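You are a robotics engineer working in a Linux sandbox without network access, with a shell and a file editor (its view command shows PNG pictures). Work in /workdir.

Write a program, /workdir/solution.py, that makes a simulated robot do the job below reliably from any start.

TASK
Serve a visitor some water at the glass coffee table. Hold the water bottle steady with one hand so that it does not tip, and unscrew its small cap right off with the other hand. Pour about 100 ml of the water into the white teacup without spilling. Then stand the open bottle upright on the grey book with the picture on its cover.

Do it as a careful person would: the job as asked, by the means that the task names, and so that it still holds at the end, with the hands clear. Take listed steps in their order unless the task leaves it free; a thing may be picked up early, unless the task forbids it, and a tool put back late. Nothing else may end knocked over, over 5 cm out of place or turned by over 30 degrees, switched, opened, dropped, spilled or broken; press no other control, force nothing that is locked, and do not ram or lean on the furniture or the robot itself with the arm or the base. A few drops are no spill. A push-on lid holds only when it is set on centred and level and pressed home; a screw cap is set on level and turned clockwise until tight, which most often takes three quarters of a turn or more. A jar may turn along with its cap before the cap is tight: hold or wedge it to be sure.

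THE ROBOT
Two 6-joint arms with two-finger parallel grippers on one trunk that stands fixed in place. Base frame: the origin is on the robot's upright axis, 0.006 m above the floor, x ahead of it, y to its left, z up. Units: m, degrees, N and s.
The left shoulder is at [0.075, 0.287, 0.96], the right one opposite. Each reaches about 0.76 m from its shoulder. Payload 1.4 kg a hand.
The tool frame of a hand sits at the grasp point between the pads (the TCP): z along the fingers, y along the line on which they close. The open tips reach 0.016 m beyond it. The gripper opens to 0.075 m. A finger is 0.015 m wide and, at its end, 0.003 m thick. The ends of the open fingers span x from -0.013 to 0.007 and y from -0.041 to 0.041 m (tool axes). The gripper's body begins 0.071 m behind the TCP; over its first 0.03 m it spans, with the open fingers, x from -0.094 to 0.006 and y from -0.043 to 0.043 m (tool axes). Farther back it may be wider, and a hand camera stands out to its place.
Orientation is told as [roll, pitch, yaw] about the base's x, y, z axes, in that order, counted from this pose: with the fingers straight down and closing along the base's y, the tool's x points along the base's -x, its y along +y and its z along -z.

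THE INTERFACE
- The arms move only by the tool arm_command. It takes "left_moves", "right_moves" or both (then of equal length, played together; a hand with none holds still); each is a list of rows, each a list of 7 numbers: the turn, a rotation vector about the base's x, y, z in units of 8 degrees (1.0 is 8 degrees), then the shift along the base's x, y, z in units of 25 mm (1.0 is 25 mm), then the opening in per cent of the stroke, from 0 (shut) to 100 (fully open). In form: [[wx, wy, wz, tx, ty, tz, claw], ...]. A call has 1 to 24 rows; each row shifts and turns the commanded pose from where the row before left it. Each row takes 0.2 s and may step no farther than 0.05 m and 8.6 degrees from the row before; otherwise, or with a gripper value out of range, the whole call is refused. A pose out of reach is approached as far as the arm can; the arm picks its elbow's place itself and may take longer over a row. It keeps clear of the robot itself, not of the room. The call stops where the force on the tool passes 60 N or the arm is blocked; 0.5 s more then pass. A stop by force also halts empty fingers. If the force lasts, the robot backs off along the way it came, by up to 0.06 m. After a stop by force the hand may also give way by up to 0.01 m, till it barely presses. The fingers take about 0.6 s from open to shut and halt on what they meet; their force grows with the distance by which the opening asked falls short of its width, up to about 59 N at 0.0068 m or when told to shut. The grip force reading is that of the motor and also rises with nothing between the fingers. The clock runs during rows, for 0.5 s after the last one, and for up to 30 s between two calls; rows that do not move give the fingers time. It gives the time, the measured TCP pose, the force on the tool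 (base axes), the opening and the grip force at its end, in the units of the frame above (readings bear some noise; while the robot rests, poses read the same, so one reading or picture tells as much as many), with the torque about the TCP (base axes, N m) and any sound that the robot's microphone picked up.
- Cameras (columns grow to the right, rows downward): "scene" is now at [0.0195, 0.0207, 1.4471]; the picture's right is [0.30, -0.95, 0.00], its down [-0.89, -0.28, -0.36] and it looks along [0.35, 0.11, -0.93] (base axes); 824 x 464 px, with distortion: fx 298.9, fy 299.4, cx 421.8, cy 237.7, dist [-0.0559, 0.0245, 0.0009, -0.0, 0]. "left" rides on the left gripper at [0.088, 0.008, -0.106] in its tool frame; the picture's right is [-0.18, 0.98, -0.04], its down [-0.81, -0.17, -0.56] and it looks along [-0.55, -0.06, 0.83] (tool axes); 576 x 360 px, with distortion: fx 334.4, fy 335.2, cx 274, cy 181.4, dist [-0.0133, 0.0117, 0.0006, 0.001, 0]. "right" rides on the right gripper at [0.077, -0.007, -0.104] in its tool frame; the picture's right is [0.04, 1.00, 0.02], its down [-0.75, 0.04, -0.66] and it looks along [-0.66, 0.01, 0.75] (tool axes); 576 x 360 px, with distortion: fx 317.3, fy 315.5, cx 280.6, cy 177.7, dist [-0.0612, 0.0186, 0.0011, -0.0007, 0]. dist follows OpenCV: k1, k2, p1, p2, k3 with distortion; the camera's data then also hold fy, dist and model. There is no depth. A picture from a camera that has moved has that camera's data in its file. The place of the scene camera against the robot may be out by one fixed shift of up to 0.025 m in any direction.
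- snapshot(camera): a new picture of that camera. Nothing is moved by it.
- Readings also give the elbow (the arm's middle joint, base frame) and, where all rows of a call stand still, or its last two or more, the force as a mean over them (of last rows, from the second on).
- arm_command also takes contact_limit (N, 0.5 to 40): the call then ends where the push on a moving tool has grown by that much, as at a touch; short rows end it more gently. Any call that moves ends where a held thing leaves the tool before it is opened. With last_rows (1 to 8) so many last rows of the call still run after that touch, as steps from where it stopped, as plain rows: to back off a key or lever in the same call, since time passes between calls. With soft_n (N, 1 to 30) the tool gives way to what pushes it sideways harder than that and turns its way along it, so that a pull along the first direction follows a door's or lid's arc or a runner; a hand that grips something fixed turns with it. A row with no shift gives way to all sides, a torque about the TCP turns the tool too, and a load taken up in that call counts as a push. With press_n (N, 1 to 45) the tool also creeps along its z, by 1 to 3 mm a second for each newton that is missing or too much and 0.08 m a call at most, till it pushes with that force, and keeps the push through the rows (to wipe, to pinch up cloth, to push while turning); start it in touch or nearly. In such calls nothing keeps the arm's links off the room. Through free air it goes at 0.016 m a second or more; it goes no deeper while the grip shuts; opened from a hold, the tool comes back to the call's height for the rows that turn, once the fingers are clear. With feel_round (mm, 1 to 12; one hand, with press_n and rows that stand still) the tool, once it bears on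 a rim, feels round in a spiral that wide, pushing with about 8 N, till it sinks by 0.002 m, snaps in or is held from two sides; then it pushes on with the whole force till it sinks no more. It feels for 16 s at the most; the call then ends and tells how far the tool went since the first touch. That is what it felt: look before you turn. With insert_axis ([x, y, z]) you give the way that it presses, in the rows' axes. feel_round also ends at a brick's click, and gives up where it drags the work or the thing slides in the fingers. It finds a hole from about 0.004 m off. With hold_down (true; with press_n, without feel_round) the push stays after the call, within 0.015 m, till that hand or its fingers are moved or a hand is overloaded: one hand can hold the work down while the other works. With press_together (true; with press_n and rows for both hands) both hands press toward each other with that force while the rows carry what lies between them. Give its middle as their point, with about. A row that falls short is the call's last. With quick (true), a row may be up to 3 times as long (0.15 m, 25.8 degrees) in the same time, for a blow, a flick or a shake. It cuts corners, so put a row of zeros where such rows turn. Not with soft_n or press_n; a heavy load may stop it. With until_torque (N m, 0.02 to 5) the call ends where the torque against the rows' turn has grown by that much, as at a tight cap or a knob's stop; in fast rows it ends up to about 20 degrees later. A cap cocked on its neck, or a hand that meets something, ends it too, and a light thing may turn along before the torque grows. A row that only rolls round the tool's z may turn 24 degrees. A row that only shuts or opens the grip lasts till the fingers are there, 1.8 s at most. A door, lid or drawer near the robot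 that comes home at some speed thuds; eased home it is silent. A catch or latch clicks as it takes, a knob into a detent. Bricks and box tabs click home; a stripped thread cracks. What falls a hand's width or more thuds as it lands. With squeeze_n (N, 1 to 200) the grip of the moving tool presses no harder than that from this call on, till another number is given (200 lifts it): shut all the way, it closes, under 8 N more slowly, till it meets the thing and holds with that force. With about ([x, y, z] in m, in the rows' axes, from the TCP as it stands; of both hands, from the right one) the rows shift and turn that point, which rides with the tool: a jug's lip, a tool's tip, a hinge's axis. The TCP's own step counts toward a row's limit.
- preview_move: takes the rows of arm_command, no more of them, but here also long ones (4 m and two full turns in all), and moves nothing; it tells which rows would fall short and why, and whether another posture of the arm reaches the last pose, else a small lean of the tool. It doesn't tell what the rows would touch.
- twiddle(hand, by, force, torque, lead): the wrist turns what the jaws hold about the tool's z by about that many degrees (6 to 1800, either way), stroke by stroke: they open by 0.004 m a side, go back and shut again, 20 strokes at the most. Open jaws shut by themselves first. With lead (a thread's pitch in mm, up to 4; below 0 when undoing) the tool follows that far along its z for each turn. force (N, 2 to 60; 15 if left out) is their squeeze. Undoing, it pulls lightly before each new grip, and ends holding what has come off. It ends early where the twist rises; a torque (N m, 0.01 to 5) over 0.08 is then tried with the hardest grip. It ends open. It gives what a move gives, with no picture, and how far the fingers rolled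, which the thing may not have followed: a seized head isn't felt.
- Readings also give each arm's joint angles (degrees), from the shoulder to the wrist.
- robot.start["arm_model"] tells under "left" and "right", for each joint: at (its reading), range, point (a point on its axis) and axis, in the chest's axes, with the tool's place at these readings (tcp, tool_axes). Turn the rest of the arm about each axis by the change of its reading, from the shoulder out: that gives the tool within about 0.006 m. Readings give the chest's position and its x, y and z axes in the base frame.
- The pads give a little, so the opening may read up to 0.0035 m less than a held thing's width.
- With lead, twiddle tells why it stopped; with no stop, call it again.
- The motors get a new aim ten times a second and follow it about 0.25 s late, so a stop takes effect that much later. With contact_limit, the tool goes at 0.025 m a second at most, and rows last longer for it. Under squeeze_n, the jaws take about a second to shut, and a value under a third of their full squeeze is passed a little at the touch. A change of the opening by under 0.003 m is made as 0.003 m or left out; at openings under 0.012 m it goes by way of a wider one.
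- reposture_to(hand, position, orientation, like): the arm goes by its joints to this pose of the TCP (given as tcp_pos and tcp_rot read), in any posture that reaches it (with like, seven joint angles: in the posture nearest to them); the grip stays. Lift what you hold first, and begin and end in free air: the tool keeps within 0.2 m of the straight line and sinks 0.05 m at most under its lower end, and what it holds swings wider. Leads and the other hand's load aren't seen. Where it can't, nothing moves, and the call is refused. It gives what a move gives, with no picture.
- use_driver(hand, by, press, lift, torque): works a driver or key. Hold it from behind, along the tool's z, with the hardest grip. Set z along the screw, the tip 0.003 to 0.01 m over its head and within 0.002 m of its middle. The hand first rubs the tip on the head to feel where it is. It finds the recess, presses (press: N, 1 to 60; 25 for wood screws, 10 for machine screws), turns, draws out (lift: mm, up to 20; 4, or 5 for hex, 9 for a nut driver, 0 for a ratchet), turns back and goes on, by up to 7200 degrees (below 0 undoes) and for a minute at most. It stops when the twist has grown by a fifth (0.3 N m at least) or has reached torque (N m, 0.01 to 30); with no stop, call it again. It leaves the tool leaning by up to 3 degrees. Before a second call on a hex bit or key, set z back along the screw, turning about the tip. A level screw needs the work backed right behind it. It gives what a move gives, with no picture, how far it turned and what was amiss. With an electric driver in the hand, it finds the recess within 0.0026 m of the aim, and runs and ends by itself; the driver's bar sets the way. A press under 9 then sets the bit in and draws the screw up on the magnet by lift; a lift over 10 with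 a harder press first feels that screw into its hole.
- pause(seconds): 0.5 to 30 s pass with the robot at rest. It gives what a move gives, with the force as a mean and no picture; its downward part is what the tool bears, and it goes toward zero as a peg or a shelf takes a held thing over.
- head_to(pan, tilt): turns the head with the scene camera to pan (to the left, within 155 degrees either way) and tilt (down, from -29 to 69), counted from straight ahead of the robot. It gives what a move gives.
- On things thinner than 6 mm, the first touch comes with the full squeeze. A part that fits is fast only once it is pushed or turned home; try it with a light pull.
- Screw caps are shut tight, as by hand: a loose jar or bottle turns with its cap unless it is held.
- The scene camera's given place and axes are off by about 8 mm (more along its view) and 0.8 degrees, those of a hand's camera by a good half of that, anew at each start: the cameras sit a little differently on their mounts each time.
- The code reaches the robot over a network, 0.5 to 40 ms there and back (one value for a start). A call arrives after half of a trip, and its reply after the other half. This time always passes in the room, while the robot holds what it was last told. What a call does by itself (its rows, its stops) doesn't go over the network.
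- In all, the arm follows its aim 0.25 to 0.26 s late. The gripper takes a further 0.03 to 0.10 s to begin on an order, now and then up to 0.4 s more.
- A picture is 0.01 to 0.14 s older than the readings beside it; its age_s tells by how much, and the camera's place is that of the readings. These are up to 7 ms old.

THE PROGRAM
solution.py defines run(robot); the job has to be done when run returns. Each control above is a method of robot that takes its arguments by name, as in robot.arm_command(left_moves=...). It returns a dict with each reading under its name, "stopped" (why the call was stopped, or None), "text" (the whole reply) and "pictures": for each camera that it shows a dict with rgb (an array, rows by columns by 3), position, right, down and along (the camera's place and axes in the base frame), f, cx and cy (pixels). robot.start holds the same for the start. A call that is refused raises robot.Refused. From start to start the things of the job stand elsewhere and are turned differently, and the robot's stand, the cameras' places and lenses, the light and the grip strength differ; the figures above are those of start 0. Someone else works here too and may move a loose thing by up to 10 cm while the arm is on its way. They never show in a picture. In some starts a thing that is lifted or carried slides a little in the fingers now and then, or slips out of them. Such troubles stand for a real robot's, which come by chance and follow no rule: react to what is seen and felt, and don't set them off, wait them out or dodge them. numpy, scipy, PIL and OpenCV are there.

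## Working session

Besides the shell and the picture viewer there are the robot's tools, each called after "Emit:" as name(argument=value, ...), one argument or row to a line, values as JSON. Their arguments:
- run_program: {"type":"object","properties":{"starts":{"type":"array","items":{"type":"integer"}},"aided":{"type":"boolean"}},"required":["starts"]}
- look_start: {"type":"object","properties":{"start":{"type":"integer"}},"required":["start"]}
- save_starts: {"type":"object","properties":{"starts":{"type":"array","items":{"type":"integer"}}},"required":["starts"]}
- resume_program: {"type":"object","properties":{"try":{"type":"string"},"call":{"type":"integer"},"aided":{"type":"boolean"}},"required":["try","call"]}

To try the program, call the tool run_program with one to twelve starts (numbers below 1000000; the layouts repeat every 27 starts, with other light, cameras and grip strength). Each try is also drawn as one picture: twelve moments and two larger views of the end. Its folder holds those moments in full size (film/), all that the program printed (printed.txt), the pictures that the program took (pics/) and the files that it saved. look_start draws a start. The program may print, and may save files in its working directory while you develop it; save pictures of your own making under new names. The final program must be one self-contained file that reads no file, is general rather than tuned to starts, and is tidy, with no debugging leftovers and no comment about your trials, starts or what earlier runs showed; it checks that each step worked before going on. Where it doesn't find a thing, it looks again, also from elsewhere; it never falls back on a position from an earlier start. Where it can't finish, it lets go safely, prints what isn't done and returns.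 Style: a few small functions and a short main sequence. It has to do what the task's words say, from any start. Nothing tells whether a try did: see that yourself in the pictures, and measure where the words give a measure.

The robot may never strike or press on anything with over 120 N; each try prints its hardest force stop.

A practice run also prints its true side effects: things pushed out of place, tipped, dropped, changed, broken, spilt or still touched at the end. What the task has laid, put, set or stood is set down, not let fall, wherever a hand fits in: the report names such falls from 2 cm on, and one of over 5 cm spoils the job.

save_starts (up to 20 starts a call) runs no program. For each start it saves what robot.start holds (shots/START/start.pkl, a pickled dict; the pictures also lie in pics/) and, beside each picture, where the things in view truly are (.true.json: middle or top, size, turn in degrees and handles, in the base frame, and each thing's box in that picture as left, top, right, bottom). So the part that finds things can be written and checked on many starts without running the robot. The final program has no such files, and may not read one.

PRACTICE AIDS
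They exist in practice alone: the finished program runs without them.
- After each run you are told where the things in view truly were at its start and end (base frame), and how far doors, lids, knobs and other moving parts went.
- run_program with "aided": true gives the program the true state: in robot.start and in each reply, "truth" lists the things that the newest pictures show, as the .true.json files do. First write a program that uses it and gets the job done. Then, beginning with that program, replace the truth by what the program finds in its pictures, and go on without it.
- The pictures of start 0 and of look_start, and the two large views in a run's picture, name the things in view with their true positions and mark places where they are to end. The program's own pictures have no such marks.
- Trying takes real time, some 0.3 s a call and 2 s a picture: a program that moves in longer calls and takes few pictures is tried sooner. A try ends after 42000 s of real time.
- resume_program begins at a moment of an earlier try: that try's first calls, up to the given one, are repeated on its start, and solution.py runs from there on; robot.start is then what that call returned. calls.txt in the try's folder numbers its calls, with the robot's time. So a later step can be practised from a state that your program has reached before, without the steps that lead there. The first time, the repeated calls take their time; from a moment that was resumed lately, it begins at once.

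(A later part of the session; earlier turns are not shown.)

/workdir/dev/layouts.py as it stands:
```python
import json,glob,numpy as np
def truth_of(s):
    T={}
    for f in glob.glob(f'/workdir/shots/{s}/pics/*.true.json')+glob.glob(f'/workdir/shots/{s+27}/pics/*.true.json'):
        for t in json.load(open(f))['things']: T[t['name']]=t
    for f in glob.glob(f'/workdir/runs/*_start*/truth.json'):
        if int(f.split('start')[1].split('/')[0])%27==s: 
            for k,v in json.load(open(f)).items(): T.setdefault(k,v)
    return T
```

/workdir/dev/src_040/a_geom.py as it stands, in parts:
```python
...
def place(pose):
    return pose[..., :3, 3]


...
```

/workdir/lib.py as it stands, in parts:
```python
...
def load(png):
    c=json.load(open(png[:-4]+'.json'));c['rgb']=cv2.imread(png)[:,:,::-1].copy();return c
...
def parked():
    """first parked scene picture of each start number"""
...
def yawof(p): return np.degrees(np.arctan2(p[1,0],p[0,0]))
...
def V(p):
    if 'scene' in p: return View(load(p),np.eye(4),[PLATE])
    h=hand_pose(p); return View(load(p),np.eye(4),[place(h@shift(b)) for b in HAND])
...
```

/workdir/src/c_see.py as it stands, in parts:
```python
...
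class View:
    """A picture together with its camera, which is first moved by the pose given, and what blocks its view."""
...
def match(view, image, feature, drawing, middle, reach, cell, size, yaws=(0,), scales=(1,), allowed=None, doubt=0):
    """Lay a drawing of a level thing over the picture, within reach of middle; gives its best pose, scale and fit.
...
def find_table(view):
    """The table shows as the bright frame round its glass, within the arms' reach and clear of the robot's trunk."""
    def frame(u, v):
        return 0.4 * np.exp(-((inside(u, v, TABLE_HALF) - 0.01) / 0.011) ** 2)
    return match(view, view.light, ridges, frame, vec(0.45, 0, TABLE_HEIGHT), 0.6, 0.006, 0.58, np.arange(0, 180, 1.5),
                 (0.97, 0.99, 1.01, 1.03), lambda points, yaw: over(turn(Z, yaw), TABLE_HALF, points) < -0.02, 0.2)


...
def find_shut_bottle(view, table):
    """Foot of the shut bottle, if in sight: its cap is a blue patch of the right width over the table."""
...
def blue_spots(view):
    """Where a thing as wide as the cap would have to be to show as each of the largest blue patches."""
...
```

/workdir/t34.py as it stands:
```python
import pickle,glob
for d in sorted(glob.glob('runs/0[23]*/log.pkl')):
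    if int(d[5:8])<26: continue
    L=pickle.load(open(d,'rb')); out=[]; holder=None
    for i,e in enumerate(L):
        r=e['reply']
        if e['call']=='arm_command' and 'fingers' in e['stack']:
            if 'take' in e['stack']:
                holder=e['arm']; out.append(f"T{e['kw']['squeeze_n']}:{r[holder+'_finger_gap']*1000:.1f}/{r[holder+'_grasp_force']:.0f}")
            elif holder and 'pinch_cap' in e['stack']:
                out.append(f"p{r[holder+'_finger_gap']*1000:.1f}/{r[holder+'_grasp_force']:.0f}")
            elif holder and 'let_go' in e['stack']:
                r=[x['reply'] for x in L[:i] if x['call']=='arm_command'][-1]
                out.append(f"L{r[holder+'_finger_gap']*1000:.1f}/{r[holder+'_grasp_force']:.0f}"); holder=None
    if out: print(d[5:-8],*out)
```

View /workdir/runs/040_start131/film.png

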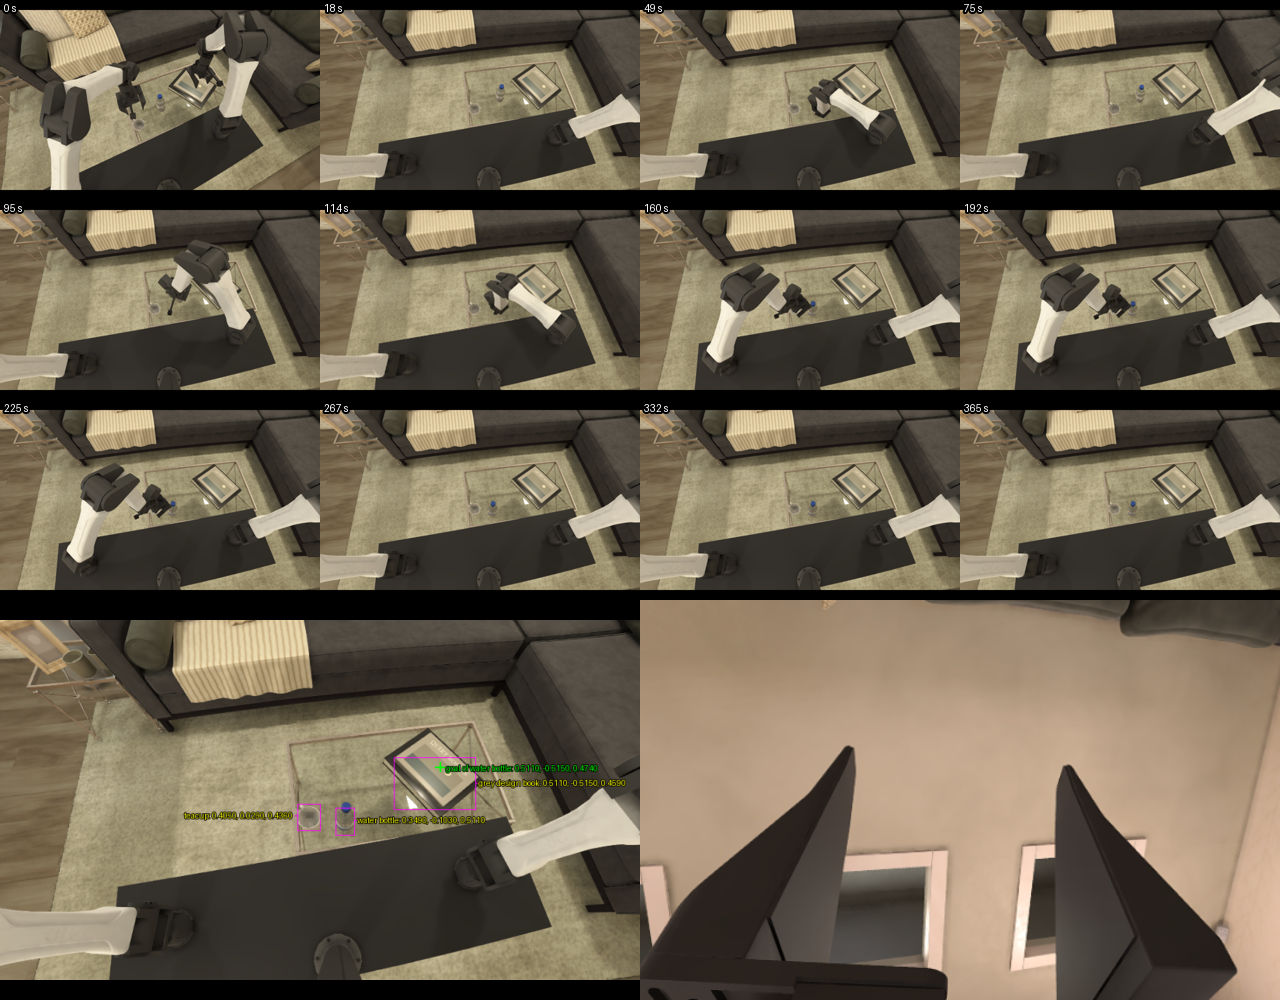

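View /workdir/runs/040_start110/film.png

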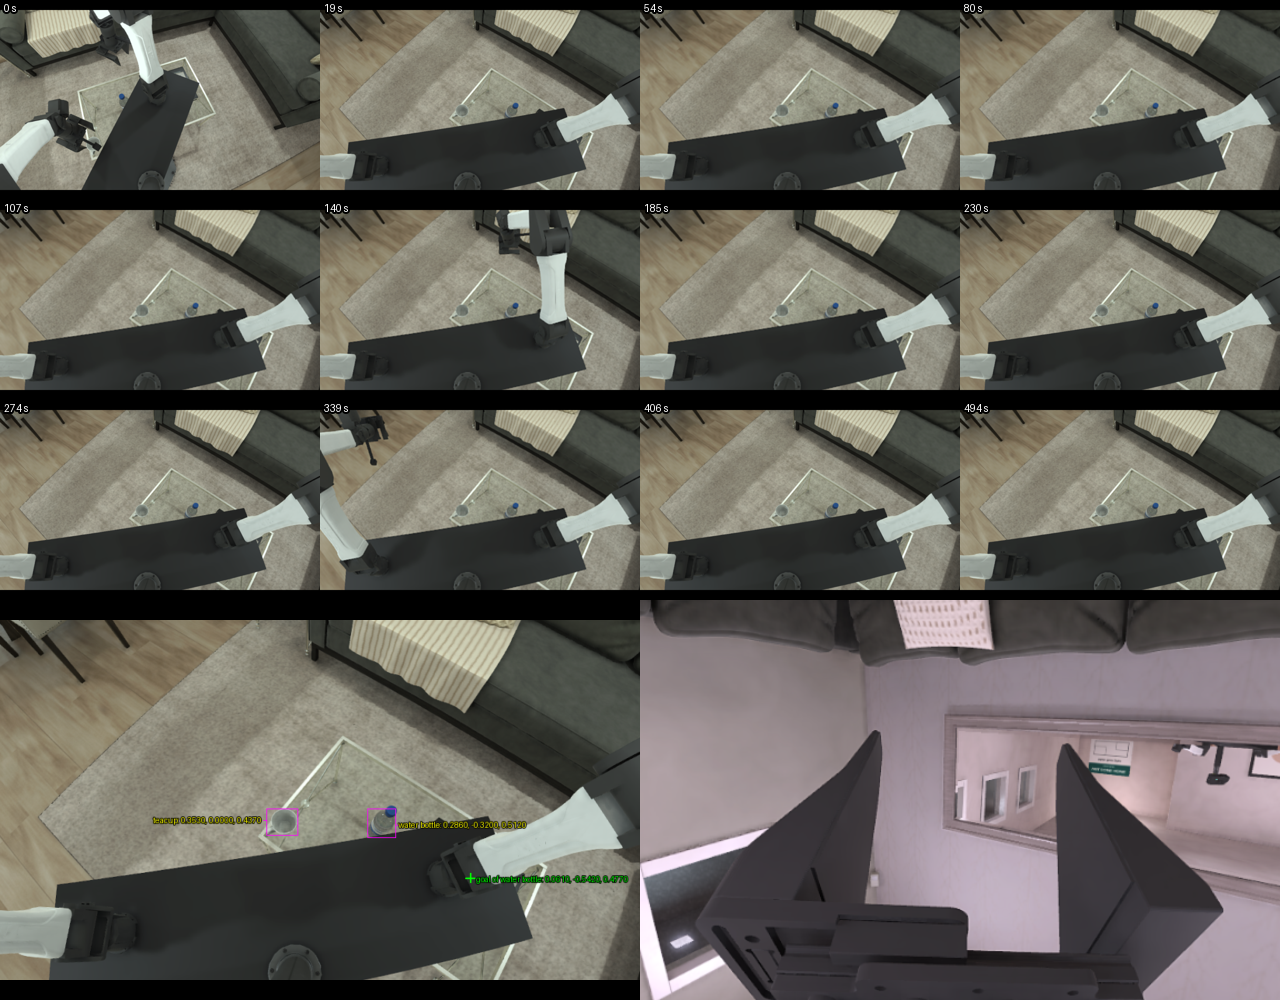

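```bash
cd /workdir && ls -d runs/*start2 runs/*start56 runs/*start29 2>/dev/null; for d in runs/025_start2; do cat $d/printed.txt | head; grep -v "fit\|stroke\|pull\|water\|tilt\|aim " $d/notes.txt | cut -c1-150 | head -30; done
```

```text
runs/003_start2
runs/013_start2
runs/025_start2
runs/026_start2
Trouble while opening the bottle: the right arm cannot reach that far
Trouble while opening the bottle: the right arm cannot reach that far
Trouble while opening the bottle: the right arm cannot reach that far
Trouble while opening the bottle: the right arm cannot reach that far
Trouble while opening the bottle: the right arm cannot reach that far
Trouble while opening the bottle: the right arm cannot reach that far
Trouble while opening the bottle: the right arm cannot reach that far
Trouble while opening the bottle: the right arm cannot reach that far
The cup holds about 0 ml. Not done: opening the bottle, pouring the water, standing the bottle on the book, checking that it stands there
7 book 0.4864 [ 0.0942 -0.6999  0.475 ]
9 book 0.6651 [ 0.0462 -0.5319  0.475 ]
10 plan reach the bottle with both hands 0.1434 [  0.2539  -0.1001 -93.4519 -92.792   64.4617]
10 plan reach the bottle 0.162 [ 50.8983  86.1553 135.9193]
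10 TROUBLE opening the bottle the right arm cannot reach that far
12 book 0.483 [ 0.0942 -0.6999  0.475 ]
12 plan reach the bottle with both hands 0.1813 [  0.2489  -0.0951 -94.5669 -94.5945  38.5742]
12 plan reach the bottle 0.1418 [ 42.1417  77.8064 122.3217]
12 TROUBLE opening the bottle the right arm cannot reach that far
14 book 0.4782 [ 0.0942 -0.6999  0.475 ]
14 plan reach the bottle with both hands 0.1424 [  0.2596  -0.0943 -92.1521 -91.4049  33.8299]
14 plan reach the bottle 0.1452 [ 46.2823  82.0227 124.7649]
14 TROUBLE opening the bottle the right arm cannot reach that far
16 book 0.4817 [ 0.0942 -0.6999  0.475 ]
16 plan reach the bottle with both hands 0.1843 [  0.2548  -0.0943 -93.7987 -93.1151  40.1826]
16 plan reach the bottle 0.1478 [ 41.6614  77.3714 122.6511]
16 TROUBLE opening the bottle the right arm cannot reach that far
18 book 0.4784 [ 0.0942 -0.6999  0.475 ]
18 plan reach the bottle with both hands 0.1813 [  0.2489  -0.0951 -94.5669 -94.5945  38.5742]
18 plan reach the bottle 0.1805 [ 45.7381  81.0268 119.9198]
18 TROUBLE opening the bottle the right arm cannot reach that far
20 book 0.4879 [ 0.0942 -0.6999  0.475 ]
20 plan reach the bottle with both hands 0.1715 [  0.2643  -0.0831 -92.549  -92.5732  48.9691]
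20 plan reach the bottle 0.1434 [ 47.5827  83.3993 128.3941]
20 TROUBLE opening the bottle the right arm cannot reach that far
22 book 0.4809 [ 0.0942 -0.6999  0.475 ]
22 plan reach the bottle with both hands 0.1851 [  0.2548  -0.0943 -93.7987 -93.1151  40.1826]
22 plan reach the bottle 0.1478 [ 41.6614  77.3714 122.6511]
22 TROUBLE opening the bottle the right arm cannot reach that far
24 book 0.4806 [ 0.0942 -0.6999  0.475 ]
```

```bash
cd /workdir && cat > t42.py <<'E'
exec(open('lib.py').read())
P=sorted(glob.glob('runs/040_start110/pics/*.png'))
S=[p for p in P if 'scene' in p]
v=V(dict(parked())[110]); T=find_table(v)[0]; print(place(T),yawof(T))
for p in S[1:]:
    print(os.path.basename(p),find_shut_bottle(V(p),T))
for p in [p for p in P if 'left' in p][2:]:
    c=load(p); v=View(c); print(os.path.basename(p),np.round(c['position'],3),np.round(c['along'],2),[s.round(3) for s in blue_spots(v)][:2])
E
python t42.py; cat runs/026_start2/printed.txt; grep -v "fit\|stroke\|pull\|water\|tilt\|aim " runs/026_start2/notes.txt | cut -c1-130 | head -30
```

```text
[ 0.188 -0.376  0.41 ] 43.5
012_scene.png [ 0.2782 -0.2908  0.41  ]
013_scene.png [ 0.2781 -0.2907  0.41  ]
098_scene.png [ 0.2782 -0.2908  0.41  ]
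139_scene.png [ 0.2781 -0.2908  0.41  ]
162_scene.png [ 0.2781 -0.2907  0.41  ]
184_scene.png [ 0.2782 -0.2907  0.41  ]
206_scene.png [ 0.2782 -0.2907  0.41  ]
228_scene.png [ 0.2781 -0.2907  0.41  ]
249_scene.png [ 0.2781 -0.2907  0.41  ]
125_left.png [ 0.285 -0.138  0.652] [ 0.01 -1.    0.  ] [array([ 0.289, -0.302,  0.612])]
128_left.png [ 0.293 -0.18   0.633] [ 0.01 -1.    0.01] [array([ 0.291, -0.306,  0.612])]
147_left.png [ 0.288 -0.141  0.652] [ 0.01 -1.    0.01] [array([ 0.29 , -0.303,  0.613])]
151_left.png [ 0.294 -0.183  0.634] [ 0.01 -1.    0.01] [array([ 0.292, -0.306,  0.613])]
170_left.png [ 0.288 -0.138  0.652] [ 0.01 -1.    0.  ] [array([ 0.29 , -0.304,  0.613])]
173_left.png [ 0.294 -0.182  0.634] [ 0.01 -1.    0.  ] [array([ 0.291, -0.305,  0.612])]
192_left.png [ 0.288 -0.138  0.651] [ 0.01 -1.    0.  ] [array([ 0.29 , -0.303,  0.612])]
195_left.png [ 0.294 -0.182  0.634] [ 0.   -1.    0.01] [array([ 0.292, -0.306,  0.612])]
214_left.png [ 0.287 -0.14   0.653] [ 0.01 -1.    0.  ] [array([ 0.289, -0.303,  0.613])]
217_left.png [ 0.294 -0.183  0.634] [ 0.01 -1.    0.01] [array([ 0.292, -0.306,  0.612])]
236_left.png [ 0.287 -0.14   0.652] [ 0.01 -1.    0.  ] [array([ 0.29 , -0.303,  0.613])]
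239_left.png [ 0.295 -0.184  0.635] [ 0.01 -1.    0.01] [array([ 0.292, -0.306,  0.613])]
257_left.png [ 0.286 -0.138  0.652] [ 0.01 -1.    0.  ] [array([ 0.289, -0.303,  0.612])]
260_left.png [ 0.293 -0.183  0.634] [ 0.01 -1.    0.01] [array([ 0.291, -0.305,  0.612])]
The cup holds about 102 ml. All done.
7 book 0.4764 [ 0.0933 -0.6996  0.475 ]
9 book 0.5559 [ 0.0453 -0.5436  0.475 ]
12 book 0.6555 [ 0.0453 -0.5436  0.475 ]
13 plan reach the bottle with both hands 0.1289 [  0.2525  -0.1026 -93.8443 -94.3067  25.1911]
13 plan reach the bottle 0.0537 [ 54.0074  85.1955 117.9922]
42 plan reach the bottle with both hands 0.1835 [  0.2561  -0.0868 180.     -93.5985  46.1054]
46 book 0.475 [ 0.0933 -0.6996  0.475 ]
55 held [ 0.2542 -0.0981  0.4056] [0.0008 0.     0.0751] 0.0582 21.4
56 scene error [-0.004   0.002  -0.0044]
56 plan reach the cap 0.0758 [  0.2542  -0.0981 -84.0842 -93.5985  45.5265]
90 plan lay the cap down 1.0855 [  0.3806  -0.4151 -62.2594   0.    ]
103 cap down [ 0.0031 -0.0007  0.002 ]
108 book 0.4834 [ 0.0893 -0.6976  0.4706]
108 plan pour into the cup 1.0573 [-110.6046    3.9075   76.7047   51.0985    0.3484   78.9438]
111 hold 0.82 [0.8] [1.3]
114 hold 0.79 [1.1] [1.3]
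118 cup moved [-0.0068 -0.      0.    ]
119 plan look from the side 1.0421 [-5.0449 53.9698  0.2807 28.1264]
127 aimed [ 0.0022  0.0042 -0.006 ]
208 calm 102.4866
213 hold 0.79 [1.5] [2.2]
213 plan pass the bottle from hand to hand 0.1081 [  0.2591  -0.0843 -93.4414 107.2351]
216 hold 0.81 [0.7] [1.5]
229 hold 0.8 [0.6] [1.5]
229 set down [ 0.2675 -0.0973  0.4061] [ 0.0084 -0.0129  0.0005] 2.8057
234 plan take the bottle 0.3055 [106.843]
240 book 0.4003 [ 0.3533 -0.0916  0.4706]
253 held [ 0.2639 -0.0979  0.407 ] [-0.001  -0.      0.0721] 0.0568 18.9
253 scene error [0.     0.     0.0014]
256 hold 0.74 [0.3] [0.4]
```

```bash
cd /workdir && cat > t43.py <<'E'
exec(open('lib.py').read())
import re
for d in sorted(glob.glob('runs/0[23][0-9]_*')):
    if not os.path.exists(d+'/log.pkl') or int(d[5:8])<21: continue
    L=pickle.load(open(d+'/log.pkl','rb')); last=None
    for l in open(d+'/notes.txt'):
        m=re.match(r'(\d+) (set down|held) \[([^\]]*)\]',l)
        if not m: continue
        i=int(m[1]); p=np.array(m[3].split(),float); arm=[e['arm'] for e in L[:i] if 'arm' in e][-1]
        if m[2]=='held' and last and last[0]!=arm:
            k=max(j for j in range(i) if L[j]['call']=='snapshot' and L[j]['kw']['camera']=='scene'); w=L[k].get('world',{}).get('bottle')
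            print(d[5:],last[0],'->',arm,p.round(2),((p-last[1])*1000).round(),'rough',((w-p)*1000).round() if 'approach' in L[k]['stack'] else '')
        last=(arm,p) if m[2]=='set down' else None
E
python t43.py
```

```text
024_start12 left -> right [0.48 0.07 0.41] [  2.   7. -23.] rough 
024_start16 right -> left [ 0.46 -0.01  0.41] [ -6. -20.   5.] rough 
024_start16 left -> right [0.48 0.01 0.4 ] [ 3. 16. -7.] rough 
024_start4 left -> right [0.48 0.04 0.4 ] [-5.  5. -9.] rough 
025_start0 left -> right [0.37 0.04 0.41] [-17.  15.  13.] rough [ -1.  13. -10.]
025_start21 left -> right [ 0.44 -0.01  0.41] [-6.  4.  5.] rough [ 3.  5. -6.]
025_start5 left -> right [0.44 0.01 0.43] [-11.   7.  21.] rough [ 9.  7. -7.]
026_start0 left -> right [0.38 0.03 0.41] [-14.  14.  14.] rough [ -2.  13. -11.]
026_start2 left -> right [ 0.26 -0.1   0.41] [-4. -1.  1.] rough [-3. 10. -7.]
026_start23 right -> left [ 0.33 -0.11  0.42] [-19. -16.  22.] rough [ 14. -11.  -2.]
028_start15 left -> right [ 0.52 -0.01  0.42] [ 5. 12. -1.] rough [ 9.  8. -8.]
028_start23 right -> left [ 0.33 -0.1   0.42] [-13. -14.  19.] rough [ 13. -10.  -3.]
028_start23 left -> right [0.53 0.   0.4 ] [  6.  13. -16.] rough [ 6.  0. -8.]
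029_start18 right -> left [0.44 0.01 0.41] [ 2. -1. -5.] rough [ 1. -8. -1.]
029_start18 left -> right [ 0.47 -0.04  0.41] [-7.  8. -4.] rough [ 6.  1. -8.]
029_start20 left -> right [0.5  0.02 0.4 ] [ 11.  16. -24.] rough [-9. -3. -0.]
029_start24 left -> right [ 0.54 -0.01  0.39] [ 15.  -4. -30.] rough [  6.   2. -10.]
029_start26 left -> right [0.5  0.02 0.4 ] [ -4.  13. -26.] rough [-3. -3. -4.]
038_start55 left -> right [0.35 0.08 0.43] [-13.  15.  19.] rough [ 12.  21. -13.]
038_start57 left -> right [0.43 0.12 0.43] [-11.  10.  13.] rough [ 9. -3. -7.]
038_start61 left -> right [ 0.46 -0.07  0.42] [3. 1. 2.] rough [-3. -2. -4.]
038_start62 right -> left [ 0.47 -0.05  0.42] [-4. -2. -6.] rough [-6. -3.  2.]
038_start62 left -> right [ 0.41 -0.08  0.44] [-2. 15. 13.] rough [-3.  6. -9.]
038_start64 left -> right [ 0.5  -0.01  0.4 ] [ 11.   4. -15.] rough [  5.  -2. -10.]
038_start66 left -> right [0.5  0.06 0.42] [  9.   3. -19.] rough [-5. -4. -0.]
038_start70 right -> left [ 0.45 -0.04  0.41] [ -6. -14.   1.] rough [-0.  2.  3.]
038_start70 left -> right [0.47 0.   0.4 ] [ 6. 13. -2.] rough [  6.  11. -10.]
038_start73 left -> right [0.45 0.07 0.43] [-3. 24.  4.] rough [ 7.  5. -6.]
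038_start79 right -> left [ 0.47 -0.01  0.42] [  0. -13. -14.] rough [ 1. -3. -2.]
038_start79 left -> right [ 0.47 -0.    0.44] [-12.  13.  16.] rough [ 11.  11. -10.]
```

```bash
cd /workdir && ls -t dev | head -20 | tr '\n' ' '; echo; for d in runs/05[5-9]* runs/060*; do echo "== $d"; cut -c1-170 $d/printed.txt | head -9; done; awk '/^def run/{c++} c>=2' runs/060*/solution.py | tail -42
```

```text
src_040 x_t.py x_raw.py x_117.py final_040.py x_cap.py x_dump.py x_dent.py aid.py twist.py x_pre.py short.py necks.pkl moved.py layouts.pkl slip.py settles.py x_sq.py near.py sub.py 
== runs/055_start117
stroke 56.2/9,30.8/17,z634 L56.2/9,52.4/0,z634 56.2/8,52.4/0,z634 L54.3/1,30.8/30,z632! up 55.1/3,30.8/30,z640 up 55.1/3,30.8/30,z657 up 55.1/2,30.8/30,z671 R74.9/0,30.8/
== runs/056_start117
0.0524 0.1
0.0312 3.1
fwd30 56.2/8 F[-0.4, 0.4, 0.2] z631,493 b2 l173.0,2 
up 56.2/8 F[5.3, -5.3, -5.1] z632,493 b0 l174.0,0 
back30 56.2/9 F[-4.4, 3.5, 1.8] z630,493 b0 l145.0,0 
0.0521 0.1
0.0312 5.1
fwd30 55.9/8 F[-3.9, 4.2, 4.0] z630,493 b0 l174.0,0 
up 56.2/8 F[3.7, -3.7, -5.2] z631,493 b0 l175.0,0 
== runs/057_start117
stroke 56.2/9,30.8/17,z634 R74.9/0,30.8/17,z634 L74.9/0,52.4/0,z633 L74.9/0,30.4/29,z633 up 74.9/0,30.4/28,z635 up 74.9/0,30.4/29,z653 up 74.9/0,30.4/28,z667 R74.9/0,30.4
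== runs/058_start117
stroke 56.2/9,30.8/17,z634 R74.9/0,30.8/17,z634 R58.1/4,30.8/16,z634 L58.1/4,52.4/0,z633 L58.1/4,30.4/29,z632 up 58.1/4,30.4/29,z638 up 58.1/4,30.4/28,z651 up 58.1/3,30.4
== runs/059_start117
R55.9/9,30.8/17,z633,494! R57.4/0,30.8/17,z633,493 L57.8/2,52.4/0,z633,493 L58.1/3,30.8/12,z633,493 pull 57.8/2,30.8/12,z633,493! back 58.5/6,30.8/12,z631,493 stroke 58.1
== runs/060_start117
stroke 56.2/9,30.8/17,z634 R74.9/0,30.8/17,z634 R55.9/9,30.8/16,z634 L55.9/9,52.4/0,z634 L55.9/9,30.4/28,z633 up 55.9/8,30.4/28,z638 up 55.9/9,30.4/28,z652 up 55.9/9,30.4
```

```bash
cd /workdir && cat dev/x_raw.py | cut -c1-200; cat dev/x_t.py; for d in runs/04[1-9]* runs/05[0-5]* runs/05[789]* runs/060*; do echo "== $d $(wc -l < $d/calls.txt)"; head -c 420 $d/printed.txt | tr '\n' '|'; echo; done; python t34.py 2>&1 | cut -c1-200 | head -30
```

```text
def show(r, tag=""):
    T = {t["name"]: t for t in r.get("truth", [])}
    b, l = T.get("water bottle", {}), T.get("lid", {})
    print(tag, f"{r['right_finger_gap']*1e3:.1f}/{r['right_grasp_force']:.0f} F{r['left_contact_force']} z{r['left_tcp_pos'][2]*1e3:.0f},{r['right_tcp_pos'][2]*1e3:.0f} b{b.get('tilt')} l{l.get('yaw')
def run(robot):
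    def s(r,t=''): print(f"{t}{r['right_finger_gap']*1e3:.1f}/{r['right_grasp_force']:.0f},{r['left_finger_gap']*1e3:.1f}/{r['left_grasp_force']:.0f},z{r['left_tcp_pos'][2]*1e3:.0f}"+("!" if r['stopped'] else ""),*[l for l in r["text"].split("\n") if "sound" in l],end=' ')
    def L(claw,sq): s(robot.arm_command(left_moves=[[0,0,0,0,0,0,claw]]*4,squeeze_n=sq),'L')
    def R(claw,sq): s(robot.arm_command(right_moves=[[0,0,0,0,0,0,claw]]*4,squeeze_n=sq),'R')
    s(robot.arm_command(left_moves=[[0,0,5.4/8,0,0,0,0]]*19),'stroke ')
    if T==2: R(100,25); R(77,7)
    if T==4: L(70,25); L(0,6)
    if T==6: L(0,10)
    if T==5: R(100,25); R(73,14); L(70,25); L(0,30)
    if T==11: R(100,25); robot.arm_command(right_moves=[[0,0,0,0,-6/25,0,100]]*2); R(73,14); L(70,25); L(0,30)
    if T==10: R(100,25); R(77,7); L(70,25); L(0,30)
    for k in range(3): s(robot.arm_command(left_moves=[[0,0,3/8*(T==1),0,0,4/25,0]]*4), "up ")
    robot.snapshot(camera="left"); R(100,25); R(0,10)
== runs/041_start117 174
29:take 55.9/10 74.9/0; 63:let_g 74.9/0 74.9/0; 86:take 57.4/10 74.9/0; 87:take 55.9/16 74.9/0; 91:trave 55.9/17 74.9/0; 93:trave 55.9/16 74.9/0; 96:line 55.9/16 52.8/0; 99:unscr 55.9/16 52.8/0; 102:line 55.9/17 52.8/0; 104:pinch 55.9/17 30.8/30; 106:unscr 55.9/17 30.8/29; 108:line 55.9/17 30.8/28; 110:line 55.9/17 30.8/29; 111:unscr 55.9/17 52.8/0; 114:unscr 55.9/17 52.8/0; 117:line 55.9/16 52.8/0; 119:pinch 55.9/17
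== runs/042_start117 148
{'left_tcp_pos': [0.4014, -0.068, 0.6358], 'left_tcp_rot': [0.7, -13.6, -12.1], 'left_contact_force': [-0.5, 0.9, 0.1], 'left_torque': [-0.08, 0.02, -0.01], 'left_finger_gap': 0.0308, 'left_grasp_force': 16.7, 'right_tcp_pos': [0.3998, -0.0516, 0.4934], 'right_tcp_rot': [-1.2, -69.6, 84.4], 'right_contact_force': [1.6, 0.1, 1.3], 'right_torque': [0.0, 0.12, 0.07], 'right_finger_gap': 0.0551, 'right_grasp_force': 3.7}
== runs/043_start117 144
{'left_tcp_pos': [0.4018, -0.067, 0.6327], 'left_tcp_rot': [-0.3, -15.1, -111.6], 'left_contact_force': [2.6, -2.6, 1.8], 'left_torque': [-0.02, 0.03, 0.03], 'left_finger_gap': 0.0308, 'left_grasp_force': 16.7, 'right_tcp_pos': [0.3996, -0.051, 0.4935], 'right_tcp_rot': [-1.8, -69.7, 85.3], 'right_contact_force': [0.0, -0.2, 0.7], 'right_torque': [0.04, 0.01, 0.01], 'right_finger_gap': 0.0562, 'right_grasp_force': 8.
== runs/044_start117 155
0 56.2/9 F[3.8, -4.1, 2.2] z633,494 b2 l153.0,2 |1 56.2/10 F[5.3, -5.0, 1.0] z633,494 b2 l163.0,2 |2 56.2/9 F[-0.2, 1.0, 3.0] z633,494 b2 l173.0,2 |3 56.2/9 F[6.8, -6.6, 0.3] z634,494 b2 l-177.0,2 |4 56.2/8 F[-2.2, 3.3, 3.8] z634,494 b2 l-167.0,2 |5 56.2/9 F[2.5, -2.1, 3.9] z634,494 b2 l-157.0,2 |6 56.2/10 F[4.9, -5.5, 0.6] z634,494 b2 l-147.0,2 |7 56.2/9 F[-7.7, 7.9, 5.0] z634,494 b2 l-137.0,2 |8 56.2/8 F[-4.5, 4.9,
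== runs/045_start117 158
stroke 56.2/9 F[1.3, -1.4, 0.8] z634,493 b2 l-114.0,3 |up 55.9/8 F[5.1, -4.6, -4.0] z636,493 b0 l-114.0,3 |up 56.2/9 F[1.9, -3.0, -1.2] z650,493 b0 l-114.0,4 |up 56.2/8 F[4.1, -3.5, -2.7] z667,493 b0 l-114.0,4 |(73, 25) 55.5/5 F[-0.7, -0.1, 0.3] z666,493 b0 l-114.0,4 stopped in row 4 (right hand): the held thing left the tool; the commanded pose is now the measured one|(60, 10) 52.4/8 F[-0.1, 0.3, -0.5] z666,493 b0 l
== runs/046_start117 153
up 55.1/3 F[-1.0, 1.8, 0.5] z652,493 b0 l-114.0,4 stopped in row 9 (right hand): the held thing left the tool; the commanded pose is now the measured one|2:57.4/2 4:54.0/4 6:54.0/5 8:51.7/11 10:51.7/11 12:51.7/10 14:51.7/10 15:51.7/11 16:50.9/14 
== runs/047_start117 196
| [0.3996, -0.0509, 0.4935] 0,2:60.4/2 0,5:56.6/7 0,10:56.6/7 | [0.3989, -0.0592, 0.4909] 0,2:59.3/2 0,5:55.9/9 0,10:55.9/9 | [0.3961, -0.0685, 0.4894] 0,2:59.3/3 0,5:55.1/6 0,10:55.9/9 | [0.3982, -0.0493, 0.492] 0,2:59.3/3 0,5:55.5/8 0,10:55.9/9 | [0.3997, -0.056, 0.4727] 0,2:59.3/3 0,5:54.3/22 0,10:55.1/12 | [0.4015, -0.0552, 0.4612] 0,2:59.3/2 0,5:58.5/4 0,10:57.4/6 | [0.3907, -0.061, 0.5038] 0,2:60.4/2 0,5:56.2/6
== runs/048_start117 182
79,7:60.0/2.4! up 58.1/3 F[4.7, -4.9, -11.3] z653,501 b2 l148.0,2 |86,14:66.1/0.1 84,14:63.5/0.6 82,14:63.5/0.2 80,14:58.1/2.9 79,14:58.1/2.9 78,14:58.1/2.9! 77,14:58.1/2.2 76,14:56.2/5.4! 75,14:56.2/5.7! 74,14:55.5/7.8! 73,14:54.7/9.0 72,14:55.1/10.1! 71,14:55.1/8.8 70,14:54.3/11.3 69,14:55.1/9.2 68,14:54.7/9.3 66,14:54.7/9.4 64,14:55.1/8.1 
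== runs/049_start117 181
77,7:58.1/3.9 up 58.1/3 F[3.4, -2.7, -3.0] z635,493 b0 l-102.0,3 |up 58.1/4 F[3.2, -3.2, -2.3] z643,493 b0 l-90.0,4 |up 58.1/4 F[-1.6, 1.8, -1.3] z655,493 b0 l-78.0,5 |up 58.1/4 F[-1.0, 1.9, -1.8] z666,493 b0 l-66.0,5 |up 58.1/4 F[-3.6, 5.2, 0.5] z680,493 b0 l-54.0,5 |84,14:63.1/0.0 82,14:63.1/0.1 80,14:58.5/2.6 78,14:58.1/3.1! 77,14:57.4/5.3! 76,14:57.4/5.6 75,14:55.1/11.9! 74,14:55.9/9.2 73,14:55.9/9.3 72,14:55.9/8
== runs/050_start117 161
stroke 56.2/9 56.2/9 56.2/8 56.2/9 56.2/9 up 55.9/9 up 55.1/5! up 54.7/3 54.7/3 54.7/3 54.7/4 54.7/3 54.7/3 54.7/3 still 54.7/3! sq14 54.7/3 sq17 54.7/3 sq20 54.7/3 sq25 54.7/3 
== runs/051_start117 148
stroke 56.2/9,30.8/17,z634 up 56.2/9,30.8/17,z637 up 56.2/8,30.8/17,z648 up 56.2/9,30.8/17,z665 R74.9/0,30.8/17,z665 R57.0/6,30.8/16,z665 
== runs/052_start117 150
stroke 56.2/9,30.8/17,z634 L56.2/9,52.4/0,z634 L56.2/8,30.8/7,z633 up 56.2/9,30.8/8,z636 up 56.2/9,30.8/7,z651 up 56.2/9,30.8/7,z668 R74.9/0,30.8/7,z668 R56.6/7,30.8/7,z668 
== runs/053_start117 149
stroke 56.2/9,30.8/17,z634 L56.2/9,30.8/12,z634 up 54.7/2,30.8/13,z636! up 55.1/3,30.8/12,z644 up 55.1/3,30.8/13,z660 R74.9/0,30.8/12,z660 R52.1/10,30.8/13,z660 
== runs/054_start117 150
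stroke 56.2/9,30.8/17,z634 L56.2/9,52.4/0,z634 L54.3/0,30.4/29,z631! up 55.1/2,30.4/29,z639 up 55.1/3,30.4/29,z654 up 55.1/3,30.4/29,z671 R74.9/0,30.4/29,z671 R51.7/10,30.4/29,z671 
== runs/055_start117 152
stroke 56.2/9,30.8/17,z634 L56.2/9,52.4/0,z634 56.2/8,52.4/0,z634 L54.3/1,30.8/30,z632! up 55.1/3,30.8/30,z640 up 55.1/3,30.8/30,z657 up 55.1/2,30.8/30,z671 R74.9/0,30.8/29,z672 R52.1/10,30.8/30,z672 
== runs/057_start117 151
stroke 56.2/9,30.8/17,z634 R74.9/0,30.8/17,z634 L74.9/0,52.4/0,z633 L74.9/0,30.4/29,z633 up 74.9/0,30.4/28,z635 up 74.9/0,30.4/29,z653 up 74.9/0,30.4/28,z667 R74.9/0,30.4/29,z667 R57.0/7,30.4/28,z667 
== runs/058_start117 152
stroke 56.2/9,30.8/17,z634 R74.9/0,30.8/17,z634 R58.1/4,30.8/16,z634 L58.1/4,52.4/0,z633 L58.1/4,30.4/29,z632 up 58.1/4,30.4/29,z638 up 58.1/4,30.4/28,z651 up 58.1/3,30.4/28,z667 R74.9/0,30.4/29,z667 R57.0/7,30.4/28,z667 
== runs/059_start117 156
R55.9/9,30.8/17,z633,494! R57.4/0,30.8/17,z633,493 L57.8/2,52.4/0,z633,493 L58.1/3,30.8/12,z633,493 pull 57.8/2,30.8/12,z633,493! back 58.5/6,30.8/12,z631,493 stroke 58.1/5,30.8/12,z634,493! L57.8/2,52.8/0,z633,493! L57.8/1,30.4/29,z632,493 up 57.8/2,30.4/30,z634,493 up 57.8/2,30.8/29,z638,496 up 57.8/2,30.8/30,z649,500 R55.5/2,30.8/30,z648,496! R74.9/0,30.8/29,z648,496 R51.7/10,30.4/29,z648,496 
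== runs/060_start117 152
stroke 56.2/9,30.8/17,z634 R74.9/0,30.8/17,z634 R55.9/9,30.8/16,z634 L55.9/9,52.4/0,z634 L55.9/9,30.4/28,z633 up 55.9/8,30.4/28,z638 up 55.9/9,30.4/28,z652 up 55.9/9,30.4/28,z666 R74.9/0,30.4/28,z666 R57.0/6,30.4/27,z666 
026_start0 T25:56.5/18 p56.5/18 p56.5/18 p56.5/18 L56.3/18 T25:56.5/14 L56.5/13
026_start17 T25:57.4/22 L57.4/21 T25:57.7/22 p57.7/21 L57.4/21 T25:58.4/22 p58.1/22 p57.4/21 p57.4/20 p57.4/21 L57.7/21
026_start2 T25:58.2/21 p58.2/21 p58.1/21 p58.2/21 L58.1/21 T25:56.8/19 L56.8/19
026_start23 T25:61.6/21 L61.6/21 T25:61.9/21 p61.9/21 p61.9/21 p61.9/22 L61.2/22 T25:60.0/22 L60.4/22 T25:60.4/22 L59.7/22
026_start24 T25:60.5/22 p60.5/23 p60.5/22 p60.5/22 L60.5/22
028_start13 T25:61.9/23 L61.9/23 T25:61.5/24 p61.5/24 p61.5/24 p61.5/24 L59.8/25
028_start15 T25:56.0/17 p56.0/17 p56.0/16 p55.8/16 L56.0/13 T25:56.5/17 L56.5/17
028_start17 T25:57.7/22 L57.4/20 T25:57.7/22 p57.4/21 p57.4/21 p57.4/21 L57.0/21
028_start23 T25:61.9/22 L61.2/22 T25:61.9/22 p61.9/21 p61.9/21 p61.9/21 L61.9/21 T25:59.7/22 L59.7/22
028_start24 T25:59.2/22 p59.2/22 p59.2/22 p59.2/23 L59.2/22
028_start6 T25:56.1/15 p56.1/15 p55.9/14 p55.9/15 L55.9/14
029_start11 T25:56.3/15 L56.3/15 T25:55.9/10 p55.9/10 p55.9/10 p55.9/10 L55.7/9 T25:54.8/18 L54.8/18 T25:55.2/0 L54.8/2 T25:55.9/0 L55.9/0 T25:55.0/1 L55.0/1
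029_start13 T25:61.9/24 L59.8/21 T25:60.9/26 p60.9/24 p60.9/24 p60.9/24 L59.8/26 T25:60.2/25 L59.8/24
029_start18 T25:56.8/19 L57.0/18 T25:57.8/21 L57.7/21 T25:57.8/22 p57.8/21 p57.8/21 p57.8/21 L56.8/19 T25:57.1/21 L57.0/20
029_start20 T25:61.2/22 L61.2/22 T25:61.4/22 p61.4/22 p61.4/22 p61.4/22 L61.4/22 T25:59.5/22 L59.5/23
029_start24 T25:59.5/23 p59.5/23 p59.5/22 p59.2/22 L59.2/21 T25:60.9/23 L60.9/23
029_start26 T25:58.1/22 p58.1/21 p57.4/24 p57.2/22 L57.2/19 T25:58.1/24 L57.0/19 T25:58.3/23 L57.4/24
038_start55 T14:58.7/12 T25:56.8/22 L56.8/22 T14:60.5/10 T25:57.9/20 p57.9/21 p57.2/21 p57.2/20 L57.2/21 T14:59.2/11 T25:57.2/22 L56.8/20 T14:59.0/9 T25:56.3/22 L56.3/21
038_start57 T14:58.7/11 T25:57.2/18 p57.2/18 p57.1/18 p57.1/18 L57.1/17 T14:58.4/9 T25:56.6/16 L56.6/17
038_start58 T14:57.3/10 T25:56.4/14 p56.6/14 p56.4/13 p56.4/13 L56.6/14
038_start61 T14:61.4/12 T25:59.8/23 p59.8/23 p59.8/22 p59.8/23 L58.2/19 T14:60.5/10 T25:58.9/22 L58.9/22
038_start62 T14:59.2/11 T25:57.0/23 L57.0/24 T14:60.9/10 T25:59.2/22 p59.2/22 p59.2/22 p59.2/22 L58.1/24 T14:62.3/9 T25:60.5/22 L57.7/24 T14:60.9/11 T25:59.2/22 L57.0/24
038_start64 T14:57.8/10 T25:56.8/14 L56.8/15 T14:56.8/9 p56.8/10 p56.8/9 p56.8/9 L56.8/8 T14:56.8/9 L56.8/8
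038_start66 T14:56.6/11 L56.6/10 T14:57.0/10 p57.0/11 p56.6/11 p56.6/10 L56.6/10 T14:58.6/9 T25:57.3/15 L57.3/15
038_start68 T14:59.9/10 T25:58.2/21 p58.1/21 p58.1/20 p57.8/21 L57.0/20
038_start70 T14:62.1/10 T25:61.4/22 L61.3/21 T14:61.0/12 T25:60.3/22 p60.3/22 p60.3/22 p60.3/22 L60.2/22 T14:62.1/11 T25:61.3/22 L61.3/21
038_start73 T14:57.3/10 T25:55.9/15 L55.9/15 T14:57.7/11 T25:56.6/17 p56.6/16 p56.2/14 p56.2/15 L56.2/14 T14:56.2/9 L56.2/9
038_start76 T14:56.9/9 p56.9/9 p56.9/9 p56.9/9 L56.9/8
038_start79 T14:58.2/10 T25:56.7/17 L56.7/17 T14:56.7/8 p56.1/11 p56.1/11 p56.1/11 L55.8/11 T14:58.5/8 T25:56.7/16 L56.4/15
```

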